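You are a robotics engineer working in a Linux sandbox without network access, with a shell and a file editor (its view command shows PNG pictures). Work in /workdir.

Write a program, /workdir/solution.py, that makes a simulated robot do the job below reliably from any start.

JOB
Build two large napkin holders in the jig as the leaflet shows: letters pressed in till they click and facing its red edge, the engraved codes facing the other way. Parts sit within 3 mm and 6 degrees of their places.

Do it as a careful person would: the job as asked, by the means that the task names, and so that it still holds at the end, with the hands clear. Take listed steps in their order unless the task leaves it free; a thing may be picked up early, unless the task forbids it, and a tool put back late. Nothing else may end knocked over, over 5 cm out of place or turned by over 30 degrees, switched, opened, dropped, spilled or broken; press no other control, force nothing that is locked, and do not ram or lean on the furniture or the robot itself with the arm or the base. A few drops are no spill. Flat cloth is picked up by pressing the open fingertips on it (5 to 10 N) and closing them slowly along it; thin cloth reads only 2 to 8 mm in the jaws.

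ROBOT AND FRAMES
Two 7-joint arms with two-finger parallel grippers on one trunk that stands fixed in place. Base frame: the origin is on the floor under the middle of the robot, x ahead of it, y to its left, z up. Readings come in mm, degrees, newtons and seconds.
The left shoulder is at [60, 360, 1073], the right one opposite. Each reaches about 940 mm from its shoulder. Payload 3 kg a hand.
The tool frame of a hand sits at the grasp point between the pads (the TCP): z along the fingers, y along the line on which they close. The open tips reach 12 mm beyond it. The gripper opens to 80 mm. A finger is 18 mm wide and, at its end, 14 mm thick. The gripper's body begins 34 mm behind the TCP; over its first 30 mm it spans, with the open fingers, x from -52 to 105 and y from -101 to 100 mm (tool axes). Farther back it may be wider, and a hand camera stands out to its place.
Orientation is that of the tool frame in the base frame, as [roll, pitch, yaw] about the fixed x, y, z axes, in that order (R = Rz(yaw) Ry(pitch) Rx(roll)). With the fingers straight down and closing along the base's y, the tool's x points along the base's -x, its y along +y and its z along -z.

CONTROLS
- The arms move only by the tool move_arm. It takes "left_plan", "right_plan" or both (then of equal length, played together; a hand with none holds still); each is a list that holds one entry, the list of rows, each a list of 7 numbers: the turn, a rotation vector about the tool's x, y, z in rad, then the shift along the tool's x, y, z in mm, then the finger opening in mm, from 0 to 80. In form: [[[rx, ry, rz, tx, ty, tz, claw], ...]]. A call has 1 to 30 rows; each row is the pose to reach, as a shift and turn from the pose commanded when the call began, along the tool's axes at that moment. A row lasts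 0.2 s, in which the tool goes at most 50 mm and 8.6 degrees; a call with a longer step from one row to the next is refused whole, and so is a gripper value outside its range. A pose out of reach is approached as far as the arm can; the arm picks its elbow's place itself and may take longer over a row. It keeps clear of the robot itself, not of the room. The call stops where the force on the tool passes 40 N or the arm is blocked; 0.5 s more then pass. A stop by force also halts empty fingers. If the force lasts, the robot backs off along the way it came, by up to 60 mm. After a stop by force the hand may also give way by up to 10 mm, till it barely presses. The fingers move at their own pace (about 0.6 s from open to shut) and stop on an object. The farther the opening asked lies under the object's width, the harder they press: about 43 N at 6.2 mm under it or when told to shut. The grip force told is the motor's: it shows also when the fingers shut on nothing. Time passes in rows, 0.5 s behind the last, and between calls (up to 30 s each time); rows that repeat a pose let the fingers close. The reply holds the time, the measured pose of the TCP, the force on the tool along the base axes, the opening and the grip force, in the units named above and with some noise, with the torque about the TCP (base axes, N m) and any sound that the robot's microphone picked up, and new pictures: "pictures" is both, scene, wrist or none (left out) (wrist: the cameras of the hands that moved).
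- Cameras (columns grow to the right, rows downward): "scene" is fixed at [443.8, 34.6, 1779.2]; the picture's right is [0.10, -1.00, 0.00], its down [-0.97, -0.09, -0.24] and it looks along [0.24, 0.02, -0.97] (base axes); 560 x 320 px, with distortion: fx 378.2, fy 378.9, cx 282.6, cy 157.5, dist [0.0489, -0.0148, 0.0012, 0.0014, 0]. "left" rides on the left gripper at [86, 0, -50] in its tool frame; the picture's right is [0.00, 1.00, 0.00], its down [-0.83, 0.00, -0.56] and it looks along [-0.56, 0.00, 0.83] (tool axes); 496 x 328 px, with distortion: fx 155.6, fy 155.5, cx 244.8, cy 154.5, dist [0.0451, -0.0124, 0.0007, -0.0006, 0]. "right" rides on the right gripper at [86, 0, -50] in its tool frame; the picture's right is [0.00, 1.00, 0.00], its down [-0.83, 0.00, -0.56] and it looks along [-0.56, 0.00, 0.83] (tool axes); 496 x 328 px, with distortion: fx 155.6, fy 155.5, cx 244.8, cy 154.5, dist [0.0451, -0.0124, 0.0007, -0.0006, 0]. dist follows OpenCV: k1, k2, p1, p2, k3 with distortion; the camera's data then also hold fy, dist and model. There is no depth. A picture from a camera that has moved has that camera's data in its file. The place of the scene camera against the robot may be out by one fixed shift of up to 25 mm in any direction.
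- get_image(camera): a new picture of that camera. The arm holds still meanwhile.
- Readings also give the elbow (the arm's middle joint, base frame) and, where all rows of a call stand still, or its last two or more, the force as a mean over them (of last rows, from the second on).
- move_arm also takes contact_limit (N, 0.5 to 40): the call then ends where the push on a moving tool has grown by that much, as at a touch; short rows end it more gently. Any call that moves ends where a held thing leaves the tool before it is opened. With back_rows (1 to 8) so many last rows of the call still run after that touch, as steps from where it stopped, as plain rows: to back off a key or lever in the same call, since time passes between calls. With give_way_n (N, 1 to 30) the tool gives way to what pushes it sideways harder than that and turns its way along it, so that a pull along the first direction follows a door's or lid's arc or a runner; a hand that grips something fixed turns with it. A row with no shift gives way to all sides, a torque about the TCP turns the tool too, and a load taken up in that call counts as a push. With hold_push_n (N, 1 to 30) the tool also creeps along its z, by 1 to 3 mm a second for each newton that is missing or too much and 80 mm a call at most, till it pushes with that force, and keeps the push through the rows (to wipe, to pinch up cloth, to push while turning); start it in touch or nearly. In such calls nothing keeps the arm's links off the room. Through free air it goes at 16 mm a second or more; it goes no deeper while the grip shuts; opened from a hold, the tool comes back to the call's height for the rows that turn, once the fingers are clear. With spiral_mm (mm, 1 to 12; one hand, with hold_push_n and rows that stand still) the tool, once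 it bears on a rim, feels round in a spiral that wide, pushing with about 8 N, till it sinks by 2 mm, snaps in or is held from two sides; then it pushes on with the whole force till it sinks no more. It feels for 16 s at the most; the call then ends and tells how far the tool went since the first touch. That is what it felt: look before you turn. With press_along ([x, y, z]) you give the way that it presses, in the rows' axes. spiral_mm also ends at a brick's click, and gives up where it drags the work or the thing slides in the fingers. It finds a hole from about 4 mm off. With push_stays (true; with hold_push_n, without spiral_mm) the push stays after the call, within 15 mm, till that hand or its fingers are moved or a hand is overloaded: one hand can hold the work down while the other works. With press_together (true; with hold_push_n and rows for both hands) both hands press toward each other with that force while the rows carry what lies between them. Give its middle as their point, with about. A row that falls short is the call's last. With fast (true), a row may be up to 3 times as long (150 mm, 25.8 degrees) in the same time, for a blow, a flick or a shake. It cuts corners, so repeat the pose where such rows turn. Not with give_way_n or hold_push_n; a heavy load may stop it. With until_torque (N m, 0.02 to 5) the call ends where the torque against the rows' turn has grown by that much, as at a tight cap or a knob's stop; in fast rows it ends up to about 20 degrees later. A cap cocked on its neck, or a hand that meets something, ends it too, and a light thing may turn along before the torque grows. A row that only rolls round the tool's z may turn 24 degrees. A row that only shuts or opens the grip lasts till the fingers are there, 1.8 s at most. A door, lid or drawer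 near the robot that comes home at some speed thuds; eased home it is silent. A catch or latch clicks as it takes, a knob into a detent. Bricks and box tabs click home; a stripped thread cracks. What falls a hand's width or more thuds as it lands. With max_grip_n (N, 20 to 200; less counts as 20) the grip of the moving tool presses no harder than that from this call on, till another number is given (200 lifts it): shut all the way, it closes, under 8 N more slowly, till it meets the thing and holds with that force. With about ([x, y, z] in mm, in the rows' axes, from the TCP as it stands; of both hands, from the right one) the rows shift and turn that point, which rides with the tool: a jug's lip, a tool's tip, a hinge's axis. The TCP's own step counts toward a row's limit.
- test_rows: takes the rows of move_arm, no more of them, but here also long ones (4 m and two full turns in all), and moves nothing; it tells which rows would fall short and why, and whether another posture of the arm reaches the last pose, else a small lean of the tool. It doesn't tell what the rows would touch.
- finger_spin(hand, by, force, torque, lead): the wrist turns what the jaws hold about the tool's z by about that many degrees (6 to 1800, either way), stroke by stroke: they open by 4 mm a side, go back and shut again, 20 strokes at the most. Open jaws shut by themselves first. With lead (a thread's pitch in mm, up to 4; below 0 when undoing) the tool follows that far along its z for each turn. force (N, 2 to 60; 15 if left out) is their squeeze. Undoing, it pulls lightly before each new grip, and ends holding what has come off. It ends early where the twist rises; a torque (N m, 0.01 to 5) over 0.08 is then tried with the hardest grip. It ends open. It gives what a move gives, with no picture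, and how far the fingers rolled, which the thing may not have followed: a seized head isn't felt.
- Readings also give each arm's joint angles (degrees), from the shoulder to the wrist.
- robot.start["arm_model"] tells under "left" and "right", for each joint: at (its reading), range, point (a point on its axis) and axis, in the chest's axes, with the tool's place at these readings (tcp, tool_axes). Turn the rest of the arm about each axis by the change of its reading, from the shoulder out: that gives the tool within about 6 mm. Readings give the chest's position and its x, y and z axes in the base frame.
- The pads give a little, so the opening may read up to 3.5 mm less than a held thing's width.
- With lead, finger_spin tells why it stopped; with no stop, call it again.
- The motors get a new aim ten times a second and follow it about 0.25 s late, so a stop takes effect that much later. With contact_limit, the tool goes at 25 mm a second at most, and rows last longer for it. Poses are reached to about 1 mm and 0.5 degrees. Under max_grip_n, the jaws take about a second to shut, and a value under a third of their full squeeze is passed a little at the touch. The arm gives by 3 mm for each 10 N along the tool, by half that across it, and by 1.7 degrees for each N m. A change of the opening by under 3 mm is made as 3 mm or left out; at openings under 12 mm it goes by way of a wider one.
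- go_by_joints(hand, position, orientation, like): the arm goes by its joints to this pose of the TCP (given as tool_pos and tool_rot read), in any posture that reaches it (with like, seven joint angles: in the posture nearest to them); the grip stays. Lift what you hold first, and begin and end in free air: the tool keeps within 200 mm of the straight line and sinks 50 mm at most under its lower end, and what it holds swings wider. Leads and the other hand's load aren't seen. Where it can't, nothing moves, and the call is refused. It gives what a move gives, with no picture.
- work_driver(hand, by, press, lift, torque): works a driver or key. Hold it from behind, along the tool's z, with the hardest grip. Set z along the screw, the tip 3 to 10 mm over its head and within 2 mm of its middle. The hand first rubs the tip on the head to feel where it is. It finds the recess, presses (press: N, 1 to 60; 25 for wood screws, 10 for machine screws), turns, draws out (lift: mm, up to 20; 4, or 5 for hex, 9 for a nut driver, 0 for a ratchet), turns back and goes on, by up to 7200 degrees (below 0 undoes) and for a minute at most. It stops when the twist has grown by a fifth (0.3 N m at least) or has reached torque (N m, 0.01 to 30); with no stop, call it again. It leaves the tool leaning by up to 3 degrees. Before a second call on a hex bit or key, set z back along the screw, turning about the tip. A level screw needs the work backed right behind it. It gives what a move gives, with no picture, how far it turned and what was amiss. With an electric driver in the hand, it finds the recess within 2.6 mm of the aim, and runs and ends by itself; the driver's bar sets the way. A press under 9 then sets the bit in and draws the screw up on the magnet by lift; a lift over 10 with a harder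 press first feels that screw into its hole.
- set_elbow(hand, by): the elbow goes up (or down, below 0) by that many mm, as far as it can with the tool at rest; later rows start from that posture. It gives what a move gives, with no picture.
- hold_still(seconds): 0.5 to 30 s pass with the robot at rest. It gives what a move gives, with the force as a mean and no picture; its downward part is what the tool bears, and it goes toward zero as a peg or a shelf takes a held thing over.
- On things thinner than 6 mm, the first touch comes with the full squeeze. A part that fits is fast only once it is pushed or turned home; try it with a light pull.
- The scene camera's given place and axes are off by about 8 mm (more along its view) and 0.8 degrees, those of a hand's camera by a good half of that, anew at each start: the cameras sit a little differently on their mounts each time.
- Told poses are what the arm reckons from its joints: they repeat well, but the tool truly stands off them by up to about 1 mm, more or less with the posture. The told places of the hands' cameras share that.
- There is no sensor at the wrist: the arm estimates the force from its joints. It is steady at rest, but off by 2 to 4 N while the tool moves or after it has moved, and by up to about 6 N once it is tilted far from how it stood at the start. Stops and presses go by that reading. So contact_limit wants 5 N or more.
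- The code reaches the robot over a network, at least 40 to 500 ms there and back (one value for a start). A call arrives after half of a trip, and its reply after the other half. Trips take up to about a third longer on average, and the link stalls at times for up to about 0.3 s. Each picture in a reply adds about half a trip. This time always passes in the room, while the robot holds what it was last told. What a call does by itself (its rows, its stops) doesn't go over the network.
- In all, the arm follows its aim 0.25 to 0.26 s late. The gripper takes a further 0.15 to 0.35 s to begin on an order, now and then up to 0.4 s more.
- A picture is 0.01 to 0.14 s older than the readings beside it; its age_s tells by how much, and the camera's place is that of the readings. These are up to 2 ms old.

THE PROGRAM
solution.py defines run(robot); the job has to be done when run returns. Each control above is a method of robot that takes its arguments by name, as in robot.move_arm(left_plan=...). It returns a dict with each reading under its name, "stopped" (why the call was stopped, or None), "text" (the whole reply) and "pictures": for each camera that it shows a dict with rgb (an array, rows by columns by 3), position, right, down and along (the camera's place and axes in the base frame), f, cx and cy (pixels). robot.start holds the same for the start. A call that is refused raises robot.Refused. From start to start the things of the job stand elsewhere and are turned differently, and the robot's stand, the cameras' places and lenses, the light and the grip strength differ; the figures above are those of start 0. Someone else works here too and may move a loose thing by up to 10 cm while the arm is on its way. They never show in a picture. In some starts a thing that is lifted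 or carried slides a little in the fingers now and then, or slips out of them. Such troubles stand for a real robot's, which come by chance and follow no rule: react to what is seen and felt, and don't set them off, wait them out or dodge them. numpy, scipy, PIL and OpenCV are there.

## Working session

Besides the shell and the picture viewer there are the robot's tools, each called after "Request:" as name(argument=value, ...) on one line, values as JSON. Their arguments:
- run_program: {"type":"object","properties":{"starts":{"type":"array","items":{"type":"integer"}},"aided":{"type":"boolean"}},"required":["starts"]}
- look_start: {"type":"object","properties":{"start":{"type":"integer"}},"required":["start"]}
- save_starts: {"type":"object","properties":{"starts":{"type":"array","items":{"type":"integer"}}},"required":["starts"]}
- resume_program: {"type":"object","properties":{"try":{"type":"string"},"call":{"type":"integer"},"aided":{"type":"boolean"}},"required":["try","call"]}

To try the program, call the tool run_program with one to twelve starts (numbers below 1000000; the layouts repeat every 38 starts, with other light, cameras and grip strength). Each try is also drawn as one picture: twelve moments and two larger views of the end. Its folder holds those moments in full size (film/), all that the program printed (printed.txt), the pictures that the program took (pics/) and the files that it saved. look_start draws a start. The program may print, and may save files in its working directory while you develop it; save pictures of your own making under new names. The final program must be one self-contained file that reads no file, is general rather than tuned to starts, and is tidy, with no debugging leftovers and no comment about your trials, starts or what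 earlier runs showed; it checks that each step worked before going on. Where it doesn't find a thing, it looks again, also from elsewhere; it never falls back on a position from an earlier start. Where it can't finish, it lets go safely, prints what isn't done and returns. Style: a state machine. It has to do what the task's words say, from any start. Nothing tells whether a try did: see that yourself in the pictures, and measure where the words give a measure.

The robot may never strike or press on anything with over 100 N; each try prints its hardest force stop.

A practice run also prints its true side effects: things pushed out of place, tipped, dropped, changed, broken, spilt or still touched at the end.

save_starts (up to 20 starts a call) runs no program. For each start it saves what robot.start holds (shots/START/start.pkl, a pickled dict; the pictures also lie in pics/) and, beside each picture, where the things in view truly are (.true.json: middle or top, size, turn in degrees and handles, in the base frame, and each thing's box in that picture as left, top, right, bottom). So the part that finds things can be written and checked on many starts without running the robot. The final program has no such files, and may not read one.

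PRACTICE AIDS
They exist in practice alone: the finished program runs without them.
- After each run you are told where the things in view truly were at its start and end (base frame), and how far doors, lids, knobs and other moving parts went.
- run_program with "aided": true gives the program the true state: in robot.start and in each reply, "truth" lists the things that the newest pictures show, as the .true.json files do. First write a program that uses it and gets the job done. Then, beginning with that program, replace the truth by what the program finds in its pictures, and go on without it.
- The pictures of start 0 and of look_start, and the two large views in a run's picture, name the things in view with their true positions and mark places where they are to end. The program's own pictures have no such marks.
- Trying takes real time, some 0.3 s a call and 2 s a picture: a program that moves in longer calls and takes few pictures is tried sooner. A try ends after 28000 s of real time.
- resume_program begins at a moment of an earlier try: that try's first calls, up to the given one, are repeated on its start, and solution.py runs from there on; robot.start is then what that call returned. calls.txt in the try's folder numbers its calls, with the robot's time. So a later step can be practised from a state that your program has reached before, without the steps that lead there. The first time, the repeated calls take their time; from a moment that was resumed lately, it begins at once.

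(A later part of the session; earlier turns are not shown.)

View /workdir/v/a.png

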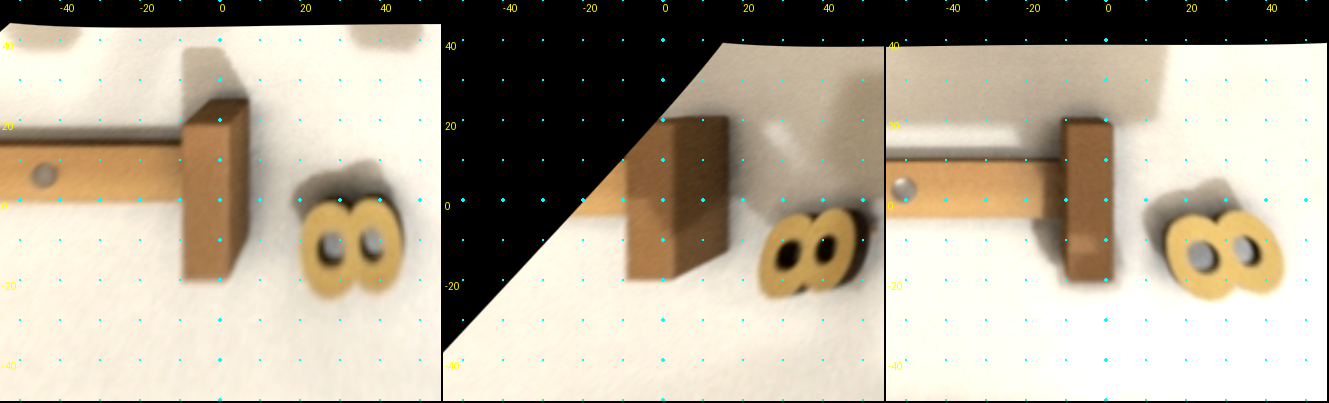

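```bash
cd /workdir; wc -l src/*.py; cat src/7_rescue.py
```

```text
   186 src/1_geometry.py
   273 src/2_vision.py
   319 src/3_arm.py
   309 src/4_kit.py
   365 src/5_plates.py
   269 src/6_chars.py
   528 src/7_rescue.py
   152 src/8_job.py
  2401 total


# ---------------------------------------------------------------- room for the hands

FURNITURE = (                   # on either side: outward, v, width, depth, top
    (95, 0, 190, 104, 0),               # the jig
    (105, -152, 155, 130, -2),          # the tray
    (315, -200.5, 105, 40, 5.5),        # the foot's stand
    (315, -110.5, 130, 45, 18),         # the rack
    (315, 22.5, 95, 85, 46),            # the block
    (650, 0, 380, 600, 100))            # other people's things


def lattice(x, y, z, step):
    """Points on the faces of a box."""
    points = np.array(list(product(*(np.linspace(a, b, int((b - a) / step) + 2) for a, b in (x, y, z)))))
    return points[((points == points[0]) | (points == points[-1])).any(1)]


@lru_cache
def fingers(narrow, wide):
    """Points on the fingers, wherever they stand between two openings."""
    one = np.vstack([lattice((-9, 9), (narrow / 2, wide / 2 + 14), (-12, 12), 2.5),
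                     lattice((-11, 11), (narrow / 2 + 7, wide / 2 + 23), (-22, -14), 4),
                     lattice((-12, 12), (narrow / 2 + 10, wide / 2 + 31), (-34, -24), 4)])
    return np.vstack([one, one * (1, -1, 1)])


HAND = np.vstack([lattice(*sides, 9) for sides in (
    ((-22, 22), (-101, 101), (-50, -34)), ((-31, 31), (-101, 101), (-107, -55)), ((-52, -29), (-17, 17), (-81, -44)),
    ((80, 100), (-12, 12), (-83, -49)), ((30, 111), (-12, 12), (-78, -62)), ((-38, 38), (-38, 38), (-260, -110)))])
WRIST = lattice((-48, 48), (-48, 48), (-48, 48), 9)


def strain(arm, tool):
    """A cost of the pose for the arm, infinite where it is beyond it."""
    if arm.stretch(tool) > LONGEST_STRETCH - 3:
        return np.inf
    *swing, yaw = arm.attitude(tool)
    swing, bend = np.linalg.norm(swing), arm.bend(tool)
    if swing > 66 or bend < -16 or not -30 < yaw < 215:
        return np.inf
    return (swing / 20) ** 2 + max(-yaw, yaw - 170, 0) / 15 + max(8 - bend, 0) / 3


class Relief:
    """The heights of the furniture and of the parts that lie or stand still, on a grid of 1 mm."""
    CORNER, SIZE = np.array((0, -900)), (1300, 1800)

    def __init__(self, kits, parts):
        self.heights = np.zeros(self.SIZE, np.float32)
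        self.add(kits[0].place(0, TABLE_EDGE + 400, TABLE), box(0, 0, 1800, 800))
        self.add(kits[0].place(0, 125, TABLE) @ turn('x', 54), box(0, 160, 560, 320))        # the leaflet
        for kit in kits:
            for outward, v, width, depth, top in FURNITURE:
                self.add(kit.place(outward, v, top), box(0, 0, width, depth))
            for fence in FENCES.outlines:
                self.add(raised(kit.pocket, FENCE_HEIGHT), fence)
            for character in kit.characters:
                u, v, _ = np.subtract(*character.glyph.pins)
                self.add(character.rails @ shift(0, 0, -THICKNESS) @ turn('z', np.degrees(np.arctan2(v, u))), box(0, 0, np.hypot(u, v), 15))
        for part in parts:
            self.add(part.pose, part.shape.outlines[0], part.shape.thickness)
        self.widened = cv2.dilate(self.heights, np.ones((9, 9)))

    def add(self, pose, outline, thickness=0.0):
        faces = [apply(pose, [(u, v, w) for u, v in outline]) for w in (0, -thickness)]
        cells = [np.round(face[:, :2] - self.CORNER).astype(np.int32)[:, ::-1] for face in faces]
        normal, top = pose[:3, 2], np.vstack(faces)[:, 2].max()
        steep = abs(normal[2]) < 0.4
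        mask = np.zeros(self.SIZE, np.uint8)
        for polygon in [cv2.convexHull(np.vstack(cells))] if steep else cells:
            cv2.fillPoly(mask, [polygon], 1)
        x, y = np.nonzero(mask)
        if not steep:
            origin = faces[int(normal[2] < 0)][0]
            top = np.minimum(top, origin[2] - (np.c_[x, y] + self.CORNER - origin[:2]) @ normal[:2] / normal[2])
        self.heights[x, y] = np.maximum(self.heights[x, y], top)

    def over(self, points, wide=False):
        """How high the points are over the relief, or over all that is near them."""
        cells = np.clip(np.round(points[..., :2] - self.CORNER).astype(int), 0, np.subtract(self.SIZE, 1))
        return points[..., 2] - (self.widened if wide else self.heights)[cells[..., 0], cells[..., 1]]

    def under(self, points):
        """The points of the relief that lie under these."""
        return points - self.over(points)[..., None] * UP

    def room(self, arm, pose, more=HAND[:0]):
        """How far the hand's body, the wrist and more points of the tool's frame are over the relief."""
        to_shoulder = (arm.shoulder - pose[:3, 3]) @ pose[:3, :3]
        wrist = WRIST + (*88 * unit(to_shoulder[:2]), -207)
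        return self.over(apply(pose, np.vstack([HAND, wrist, more])), True).min()

    def go(self, arm, target, least=0.0):
        """Takes the arm up, across and down to the target, as high as its hand and its load need, or at least that high."""
        more = fingers(round(arm.opening), round(arm.opening))
        if arm.load:
            more = np.vstack([more, apply(arm.held, arm.load.body)])
        path = [arm.aim] + arm.sweep(target)
        path = [pose for a, b in zip(path, path[1:]) for pose in line(a, b, 8, 4)]
        pace = {'step': 20, 'angle': 5} if arm.load else {}
        arm.travel(target, max(least, *(pose[2, 3] + 14 - self.room(arm, pose, more) for pose in path)), **pace)

    def viewpoints(self, arm, point, distance, count, normal):
        """Poses from which the arm's camera sees the point: along the normal, and then from different sides."""
        options = []
        for farther, yaw, tilt, aside in product((1, 1.35, 1.8), (0, 60, 120, 180), range(-25, 46, 10), (-40, -20, 0, 20, 40)):
            pose = arm.facing(shift(*point) @ AHEAD, distance * farther, yaw, tilt, 0, aside)
            ray, effort = apply(pose, arm.camera[:3, 3]) - point, strain(arm, pose)
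            if (np.isfinite(effort) and self.over(point + 4 * UP + np.linspace(0.1, 1, 60)[:, None] * ray).min() > 0
                    and self.room(arm, pose, fingers(80, 80)) > 15):
                slant = min(angle_between(ray, normal), angle_between(ray, -normal))
                options.append((pose, ray, yaw, slant + 50 * farther + 3 * effort + abs(aside) / 10))
        chosen = []

        def cost(option):
            _, ray, yaw, own = option
            crowding = sum(max(40 - angle_between(ray, other[1]), 0) for other in chosen)
            return own + 2.5 * crowding + 0.08 * abs(yaw - (chosen[-1][2] if chosen else 0))

        while options and len(chosen) < count:
            chosen.append(min(options, key=cost))
        return [option[0] for option in chosen]


# ---------------------------------------------------------------- finding a part that has gone astray

RANDOM = np.random.default_rng(0)


def covering(shape, views, maps, point, reach, floor):
    """Poses near the point and above the floor at which the shape's face and walls cover the most evidence in the views."""
    scale = 5 / np.sqrt(shape.half.prod())
    face = shape.template(scale, 0)[0]
    inside = (np.argwhere(face > 0.6) - np.array(face.shape) // 2)[:, ::-1] * (1, -1) / scale
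    walls, outward = (a[::len(a) // 20, :2] for a in (shape.points, np.cross(UP, shape.tangents)))
    spots, n, m = np.vstack([inside, walls + outward * 0.6 / scale, walls]), len(inside), len(walls)

    def score(turns, middles):
        axes = turns.as_matrix()
        points = spots @ axes[..., :2].swapaxes(1, 2) + middles[:, None]
        total = 0.1 * np.minimum(points[:, :n, 2].min(1) - floor, 0)
        for view, (faces, bodies) in zip(views, maps):
            eye = np.einsum('nij,ni->nj', axes, unit(view.pose[:3, 3] - middles))
            evidence = view.sample(faces, points[:, :-m] + (axes[..., 2] * np.sign(eye[:, 2:]) * shape.thickness / 2)[:, None])
            total += np.abs(eye[:, 2]) * (evidence[:, :n].mean(1) - 0.3 * np.maximum(evidence[:, n:], 0).mean(1))
            showing = np.maximum(eye[:, :2] @ outward.T, 0) * 0.5 * scale * shape.thickness
            for w in (-0.3, 0.3):
                total += (showing * view.sample(bodies, points[:, -m:] + w * shape.thickness * axes[:, None, :, 2])).mean(1) / 2
        return total

    turns, middles = Rotation.random(20000, random_state=RANDOM), point + RANDOM.uniform(-1, 1, (20000, 3)) * (reach, reach, 0.6 * reach)
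    scores = score(turns, middles)
    for count, size in zip(np.geomspace(1500, 80, 70).astype(int), np.geomspace(1, 0.08, 70)):
        best = np.argsort(-scores)[:count]
        turns, middles, scores = turns[best], middles[best], scores[best]
        new = Rotation.from_rotvec(RANDOM.normal(0, 0.25 * size, (count, 3))) * turns, middles + RANDOM.normal(0, 0.7 * size / scale, (count, 3))
        gains = score(*new)
        better = (gains > scores)[:, None]
        turns = Rotation.from_quat(np.where(better, new[0].as_quat(), turns.as_quat()))
        middles, scores = np.where(better, new[1], middles), np.maximum(gains, scores)
    poses = []
    for k in np.argsort(-scores):
        pose = from_vector(np.r_[turns[k].as_rotvec(degrees=True), middles[k]]) @ shift(0, 0, shape.thickness / 2)
        if scores[k] > 0.05 and all(gap(pose, other)[1] > 20 or gap(pose, other)[0] > shape.half.min() for other in poses):
            poses.append(pose)
    return poses[:4]


class Search:
    """Finds the pose of a part, whichever way it lies."""

    def __init__(self, part, kits, others):
        self.part, self.kits, self.others = part, kits, others
        self.relief = Relief(kits, others)
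        self.size, self.guesses = part.shape.half.max(), []

    def run(self):
        """Examines the leads till one is sure, or else takes the likeliest."""
        for point in self.leads():
            if self.examine(point):
                break
        certainty, pose = max(self.guesses, key=lambda guess: guess[0], default=(0, None))
        if certainty < 0.5:
            raise Failed('it was not found')
        self.part.pose = pose

    def look_at(self, point, distance, count, normal=UP):
        kit = min(self.kits, key=lambda kit: np.linalg.norm(point - kit.arm.shoulder))
        kit.helper.park()
        views = []
        for pose in self.relief.viewpoints(kit.arm, point, distance, count, normal):
            with suppress(Failed):
                if kit.arm.reaches(pose):
                    self.relief.go(kit.arm, pose, kit.jig[2, 3] + 25 + 2 * self.size)
                    kit.arm.grip(80)
                    views.append(kit.arm.look().balanced())
                    views[-1].relief = self.relief
        return views

    def evidence(self, view):
        """Maps of the colour of the parts' faces, and of that or their walls': 1 for it, -1 for others,
        and 0 where a known part may explain it."""
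        known = np.zeros_like(view.free)
        for part in self.others:
            pixels = np.round(view.project(apply(part.pose, part.body))).astype(np.int32)
            if (pixels[:, 0] > -900).any():
                cv2.fillPoly(known, [cv2.convexHull(pixels[pixels[:, 0] > -900])], 1)
        red, yellow, light = view.hues()
        face = np.min([(yellow - 0.1) / 0.2, (yellow - 1.55 * red) / 0.12, light / 0.07 - 1, (red + 0.05) / 0.06], 0)
        wall = np.min([(red + yellow - 0.2) / 0.15, (yellow - 0.2 * red) / 0.08, red / 0.1, light / 0.025 - 1], 0)
        unknown = 1 - cv2.dilate(known, np.ones((7, 7)))
        return [np.minimum(np.clip(2 * colour - 1, -1, 1), unknown) * view.free for colour in (face, np.maximum(face, wall))]

    def leads(self):
        """Points at which the part may lie: where it was left, then what shows near there, then on the whole table."""
        last = self.part.pose[:3, 3]
        if self.relief.over(last) < 20:
            yield last
        u, v = np.meshgrid(np.arange(-430, 431, 3), np.arange(TABLE_EDGE + 6, 130, 3))
        ground = self.relief.under(apply(self.kits[0].jig, np.dstack([u, v, 0 * u]))) + 6 * UP
        worth = np.exp(-np.linalg.norm((ground - last)[..., :2], axis=2) / 250)
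        near = apply(inv(self.kits[0].jig), last)
        spots = [self.kits[0].jig @ shift(near[0] + u, np.clip(near[1], -200, -80), 0) for u in (-50, 50)]
        everywhere = [kit.place(outward, v, 0) for kit in self.kits for outward, v in ((100, -160), (100, 10), (280, -40), (280, -190))]
        found = np.zeros(worth.shape, np.float32)
        for places in (spots, everywhere):
            for view in [view for place in places for view in self.look_at(place[:3, 3], 210, 2)]:
                found += view.sample(np.maximum(self.evidence(view), 0).mean(0), ground) * ~view.screened(ground)
            for _ in range(4):
                merit = np.sqrt(cv2.GaussianBlur(found, (0, 0), self.size / 6)) * worth
                peak = np.unravel_index(merit.argmax(), merit.shape)
                note('lead', apply(inv(self.kits[0].jig), ground[peak]), merit[peak])
                worth *= np.linalg.norm((ground - ground[peak])[..., :2], axis=2) > self.size + 12
                yield ground[peak]

    def examine(self, point):
        """Looks closely at a point, and again from where the part's face shows. True if the part is surely there."""
        part, views = self.part, []
        normal = part.pose[:3, 2] if np.allclose(point, part.pose[:3, 3]) else UP
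        for _ in range(2):
            views += self.look_at(point, 85 + 1.4 * self.size, 3, normal)
            fit, certainty = self.identify(views, point)
            note('examine', part.name, desc(inv(part.home) @ fit.pose) if fit else '', max(certainty, 0.0), fit and len(fit.marks))
            if certainty < 0.15:
                return False
            if fit.share > 0.8 and len(fit.marks) > 1:
                break
            point, normal = fit.pose[:3, 3], fit.pose[:3, 2]
        if (np.array(gap(fit.pose, part.pose)) < (6, 15)).all():
            certainty = max(certainty, fit.share + 0.1)
        self.guesses.append((certainty, fit.pose))
        return certainty > 0.57

    def identify(self, views, point):
        """The best fit of the part near the point, either way round, and how well its edges and colours agree."""
        part, shape, maps = self.part, self.part.shape, [self.evidence(view) for view in views]

        def fitted(pose):
            facing = [view for view in views if abs(view.facing(shape, pose)) > 0.3] or views
            fit = Fit(shape, facing, pose, (8, 8, 8, 3, 3, 3))
            if len(facing) == 1:            # one view tells little of the distance
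                ray = unit((pose - facing[0].pose)[:3, 3])
                fit.pose = shift(*ray * ((pose - fit.pose)[:3, 3] @ ray)) @ fit.pose
            return fit

        def merit(fit):
            return fit.share + 0.01 * fit.holes + part.signs(fit.pose, views) - gap(fit.pose, part.home)[1] / 1e4

        poses = covering(shape, views, maps, point, 10 + self.size / 2, self.kits[0].jig[2, 3] + TABLE)
        poses += [part.pose] * np.allclose(point, part.pose[:3, 3])
        if not poses or not views:
            return None, 0
        pose = max(map(fitted, poses), key=lambda fit: fit.share).pose
        fit = max((fitted(pose @ side @ turn('z', angle)) for side in (np.eye(4), shape.flip) for angle in (0, 180)), key=merit)
        inner = apply(fit.pose, [shape.points - 1.2 * np.cross(UP, shape.tangents) - w * UP for w in (0.8, shape.thickness - 0.8)])
        colours = np.concatenate([view.sample(bodies, inner)[~view.screened(inner)] for view, (_, bodies) in zip(views, maps)])
        return fit, fit.share + 0.4 * colours.sum() / max(len(colours), len(views) * len(shape.points)) - 0.2


# ---------------------------------------------------------------- taking it back

BENCHES = (                     # free places on either side: outward, v and a cost of gripping there
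    (222, -224, 0), (105, -242, 2), (0, -222, 3), (222, -170, 7), (315, 15, 9), (105, -152, 16), (95, -10, 18))
WIDE_BENCHES = (                # those for plates and feet
    (222, -224, 0), (315, -200.5, 0), (315, 15, 5), (105, -152, 0), (0, -152, 0), (95, -10, 5))
LAYING_ANGLES = np.array(list(product(range(0, 181, 45), range(-56, 65, 4), (0, -20, 20))))


@dataclass
class Grasp:
    """The tool's pose, the part's pose in its frame and the width between the fingers."""
    cost: float
    arm: Arm
    tool: np.ndarray
    held: np.ndarray
    width: float

    @property
    def fingers(self):
        return fingers(round(self.width + 2), round(self.width + 11))


@dataclass
class Move:
    """A grasp and the pose to which it takes the part. At an `entry` the part stays in the hand."""
    cost: float
    grasp: Grasp
    target: np.ndarray
    entry: bool

    @property
    def tool(self):
        return self.target @ inv(self.grasp.held)


class Restock:
    """Takes a part to its home or its seat, or else to a bench on which it then lies better."""

    def __init__(self, part, kits, others):
        self.part, self.arms, self.relief = part, (part.arm, part.helper), Relief(kits, others)
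        self.wide, self.outlooks = part.shape.half.max() > 40, []
        loose = np.vstack([np.zeros(3)] + [apply(other.pose, other.body) for other in others if other.status is not Status.FITTED])
        benches = [(self.relief.under(kit.place(outward, v, 0)[:3, 3]), cost) for kit in kits for outward, v, cost in (WIDE_BENCHES if self.wide else BENCHES)]
        self.benches = [(bench, cost) for bench, cost in benches if np.linalg.norm((loose - bench)[:, :2], axis=1).min() > part.shape.half.min() + 5]

    def run(self):
        """Makes the best move that the joints allow."""
        park(self.arms)
        move = self.choose(self.grasps(self.part.pose))
        if not move:
            return self.nudge()
        grasp = move.grasp
        note('move', grasp.arm.side, grasp.width, grasp.cost, move.cost, grasp.arm.attitude(grasp.tool)[[0, 1, 3]].round(), grasp.arm.attitude(move.tool)[[0, 1, 3]].round(), desc(inv(self.part.kit.jig) @ move.target).round(), move.entry)
        self.pick_up(grasp)
        if move.entry:
            self.measure_hold(grasp.arm)
            self.relief.go(grasp.arm, raised(move.tool, 25))
        else:
            self.lay_down(grasp.arm, move.target)

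    def put_aside(self, arm):
        """Lays down the part that the arm holds: as well as can be, or else straight under the hand."""
        self.make_way(arm)
        if arm.turned_up:
            arm.swing(raised(placed(AHEAD, arm.aim[:3, 3]), 60), up=False)
        move, pose = self.choose([Grasp(0, arm, arm.aim, arm.held, arm.opening)]), arm.aim @ arm.held
        self.lay_down(arm, move.target if move else raised(pose, -self.relief.over(apply(pose, self.part.body)).min()))

    # ------------------------------------------------------------ planning

    def grasps(self, lying):
        """The ways to grip the part from above where it is lying. The more has gone wrong, the more chance has a say."""
        part, found = self.part, []
        for arm, (site, width, cost) in product(self.arms, part.sites()):
            pose = lying @ site
            centre, axis = pose[:3, 3], pose[:3, 0]
            slope = np.clip(90 - angle_between(axis, UP), -part.give, part.give)
            gripped = placed(from_vector(np.r_[-slope * unit(np.cross(axis, UP)), 0, 0, 0]) @ pose, centre)
            for y, tilt in product((gripped[:3, 0], -gripped[:3, 0]), range(-56, 57, 8)):
                frame, down = shift(*centre), unit(y * y[2] - UP)
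                frame[:3, :3] = np.c_[np.cross(y, down), y, down]
                frame = frame @ turn('y', tilt)
                effort = cost + abs(slope) / 4 + strain(arm, frame @ shift(0, 0, -12)) + RANDOM.normal(0, max(part.failures + part.moves / 2 - 3, 0))
                for aside in (0, -3, 3, -6, 6) if np.isfinite(effort) else ():
                    grasp = Grasp(effort + abs(aside) / 3, arm, frame @ shift(aside, 0, -9), gripped @ inv(site), width)
                    found += [grasp] * self.fits(grasp, gripped)
        return found

    def fits(self, grasp, site):
        """Raises the grasp out of what the part lies on, and rates it. True if the pads then hold the part."""
        grasp.tool = raised(grasp.tool, max(-0.4 - self.relief.over(apply(grasp.tool, grasp.fingers)).min(), 0))
        grasp.held = inv(grasp.tool) @ grasp.held
        x, _, z = apply(inv(grasp.tool) @ site, list(product((0,), (-2.2, 0, 2.2), np.linspace(-2.2, 2.2, 5)))).T
        covered = ((np.abs(x) < 9) & (z < 11.6)).mean()
        x, y, z = apply(grasp.held, self.part.body).T
        under_fingers = (np.abs(x) < 10) & (z < 13) & (np.abs(np.abs(y) - grasp.width / 2 - 12) < 9)
        if covered < 0.35 or (under_fingers | (np.abs(x) < 30) & (z < -30)).any():
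            return False
        room = self.relief.room(grasp.arm, grasp.tool)
        tight = self.relief.over(apply(grasp.tool, fingers(round(grasp.width + 11), round(grasp.width + 15)))).min() < -2
        grasp.cost += 22 * (1 - covered) ** 1.5 + max(15 - room, 0) / 3 + 4 * tight
        return bool(room > 3 and np.isfinite(strain(grasp.arm, grasp.tool)))

    def placing(self, grasp, target, cost, entry=False):
        """The move to the target, if there is room for it, as a list."""
        move = Move(grasp.cost + cost, grasp, target, entry)
        move.cost += strain(grasp.arm, move.tool)
        if not np.isfinite(move.cost):
            return []
        drop = max(-self.relief.over(apply(move.tool, grasp.fingers)).min(), 0)
        move.target = raised(target, drop)
        room = self.relief.room(grasp.arm, move.tool)
        move.cost += 3 * drop + max(15 - room, 0) / 3
        return [move] if drop < 2.5 and room > 3 else []

    def finishing(self, grasps):
        """The moves that take the part to a home or to an entry."""
        part, moves = self.part, []
        for grasp in grasps:
            for home in part.homes():
                moves += self.placing(grasp, home, 2 * (grasp.arm is part.helper) + 10 * (home[2, 2] < 0))
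            for target, cost in part.entries(grasp):
                moves += self.placing(grasp, target, cost, True)
        return moves

    def outlook(self, pose):
        """The cost of finishing from that pose, up to a limit. Only so many poses are worked out."""
        known = [cost for other, cost in self.outlooks if (np.array(gap(other, pose)) < (10, 20)).all()]
        if known or len(self.outlooks) > 15:
            return min(known + [40])
        self.outlooks.append((pose, min([move.cost for move in self.finishing(self.grasps(pose))] + [40])))
        return self.outlooks[-1][1]

    def benching(self, grasp, orientation, cost, best):
        """The moves that let the part go in that orientation, where it is free to fall flat on a bench.
        Those that may cost less than the `best` so far are rated by what they lead to."""
        part, moves = self.part, []
        flat = aligned(orientation, 2, UP if orientation[2, 2] > -0.17 else -UP)
        pivot = part.body[apply(orientation, part.body)[:, 2].argmin()]
        for bench, awkward in self.benches:
            lying = placed(flat, bench)
            heights = self.relief.under(apply(lying, part.body))[:, 2] - bench[2]
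            if heights.max() < part.shape.half.max() / 8 and heights.min() > -100:
                target = shift(*apply(lying, pivot) - apply(orientation, pivot)) @ orientation
                target, lying = (raised(pose, -self.relief.over(apply(pose, part.body)).min()) for pose in (target, lying))
                distance, degrees = gap(part.pose, target)
                for move in self.placing(grasp, target, cost + awkward + distance / 60 + 25 * (distance < 40 and degrees < 30) - 10):
                    move.cost += self.outlook(lying if abs(orientation[2, 2]) > 0.16 else target) if move.cost < best else 40
                    moves.append(move)
        return moves

    def choose(self, grasps):
        """The cheapest move with one of these grasps that the joints allow, or None."""
        part, tried = self.part, Counter()
        moves = [move for move in self.finishing(grasps) if not (move.entry and part.status is Status.HELD)]
        hands = {arm: np.array([AHEAD @ arm.hand(*angles) for angles in LAYING_ANGLES]) for arm in self.arms}
        left = np.reshape([part.remaining(hands[grasp.arm] @ grasp.held) for grasp in grasps], (-1, len(LAYING_ANGLES)))
        least = left + np.reshape([grasp.cost for grasp in grasps], (-1, 1)) + (LAYING_ANGLES[:, 1:] ** 2).sum(1) / 20 ** 2
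        for g, k in zip(*np.unravel_index(np.argsort(least, None), least.shape)):
            grasp, best = grasps[g], min([move.cost for move in moves] + [200])
            if np.isinf(least[g, k]) or len(moves) > (60 if least[g, k] > best else 1000):
                break
            tried[grasp.arm, k] += 1
            if tried[grasp.arm, k] < 6:
                moves += self.benching(grasp, hands[grasp.arm][k] @ grasp.held, left[g, k], best)
        moves.sort(key=lambda move: move.cost)
        moves = moves[:10] + moves[10::len(moves) // 20 + 1]
        return next((move for move in moves if move.grasp.arm.reaches(raised(move.grasp.tool, 50), move.grasp.tool, move.tool)), None)

    # ------------------------------------------------------------ doing

    def make_way(self, arm):
        (self.part.helper if arm is self.part.arm else self.part.arm).stand_off()

    def drags(self):
        """The ways to drag the part: a cost, the arm, the place of the fingertips, their tilt and the way."""
        part, found = self.part, []
        body = apply(part.pose, part.body)
        tops = [np.r_[body[body[:, 2] >= np.percentile(body[:, 2], 70), :2].mean(0), body[:, 2].max()]]
        if self.wide and abs(part.pose[2, 2]) > 0.8:
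            tops = apply(part.pose, [(*(0.75 * part.shape.half * way), -part.shape.thickness * (part.pose[2, 2] < 0)) for way in AROUND[:9]])

        def effort(arm, place, tilt):
            pose = place @ arm.pinch(0, 0, 0, tilt)
            cost = strain(arm, pose)
            room = np.isfinite(cost) and self.relief.room(arm, pose) > 1 and self.relief.over(apply(pose, fingers(0, 2))).min() > -0.5
            return cost if room else np.inf

        holds = [(arm, shift(*top) @ AHEAD @ turn('z', arm.sign * yaw), tilt)
                 for arm, top, yaw, tilt in product(self.arms, tops, range(-20, 211, 10), range(-40, 49, 4))]
        efforts = [effort(*hold) for hold in holds]
        holds = [holds[k] for k in np.argsort(efforts)[:400] if np.isfinite(efforts[k])]
        for distance, angle in product((25, 50, 90) if self.wide else (12, 25, 45), range(0, 360, 30)) if holds else ():
            way = apply(turn('z', angle + RANDOM.uniform(-15, 15) * (part.moves > 2)), (distance, 0, 0))
            clearances = [self.relief.over(body + k * way).min() for k in np.linspace(0, 1, 10)]
            if min(clearances) > min(clearances[0], 0) - 2.5 and clearances[-1] < 20:
                hold = next((hold for hold in holds if all(np.isfinite(effort(hold[0], shift(*k * way) @ hold[1], hold[2])) for k in (0.5, 1))), None)
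                if hold:
                    lying = shift(*way - max(clearances[-1], 0) * UP) @ part.pose
                    left = min([grasp.cost for grasp in self.grasps(lying)] + [60 + gap(lying, part.kit.place(0, -170, 0))[0] / 20 - distance / 4])
                    found.append((left + effort(*hold) + distance / 10, *hold, way))
        return sorted(found, key=lambda drag: drag[0])

    def nudge(self):
        """Drags the part with the shut fingertips to where there is room to grip it."""
        for _, arm, place, tilt, way in self.drags()[:10]:
            tips = arm.pinch(0, 0, 0, tilt)
            if arm.reaches(raised(place, 50) @ tips, place @ tips, shift(*way) @ place @ tips):
                note('nudge', arm.side, arm.attitude(place @ tips)[[0, 1, 3]].round(), way.round(), _)
                self.make_way(arm)
                arm.grip(0)
                self.relief.go(arm, raised(place, 12) @ tips)
                pressed = raised(arm.touch(place, 0, tilt), -1.5) @ tips
                arm.lean(pressed)
                arm.lean(shift(*way) @ pressed, 3)
                self.part.pose = shift(*way) @ self.part.pose
                return arm.move(raised(arm.aim, 30))
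        raise Failed('there is no room to grip it')

    def pick_up(self, grasp):
        arm, above = grasp.arm, raised(grasp.tool, 3)
        self.make_way(arm)
        arm.grip(min(grasp.width + 11, 80))
        self.relief.go(arm, raised(above, 20))
        if not arm.play(line(arm.aim, above, 4), contact_limit=15):
            raise Failed('there was no room for the fingers')
        arm.settle(above, 0.5)
        arm.lean(raised(arm.aim, -3.6))
        arm.seize(self.part, grasp.tool @ grasp.held, grasp.width, 0.25 * grasp.width)
        arm.move(raised(arm.aim, 16), step=4)

    def measure_hold(self, arm):
        fit = Fit(self.part.shape, [arm.look()], arm.pose @ arm.held, (3, 4, 8, 3, 3, 0.6), 6)
        note('in hand', to_vector(inv(arm.pose @ arm.held) @ fit.pose), fit.share)
        if fit.share > 0.7:
            arm.held = inv(arm.pose) @ fit.pose

    def lay_down(self, arm, target):
        self.relief.go(arm, raised(target, 14) @ inv(arm.held))
        self.measure_hold(arm)
        above = raised(target, 9) @ inv(arm.held)
        arm.settle(above, 0.4)
        arm.lean(raised(arm.aim, -9), 1)
        note('laid', (arm.pose - above)[2, 3] + 9, arm.force)
        arm.release(arm.opening + 12, Status.LOST)
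        arm.move(raised(arm.aim, 35), step=8)
```

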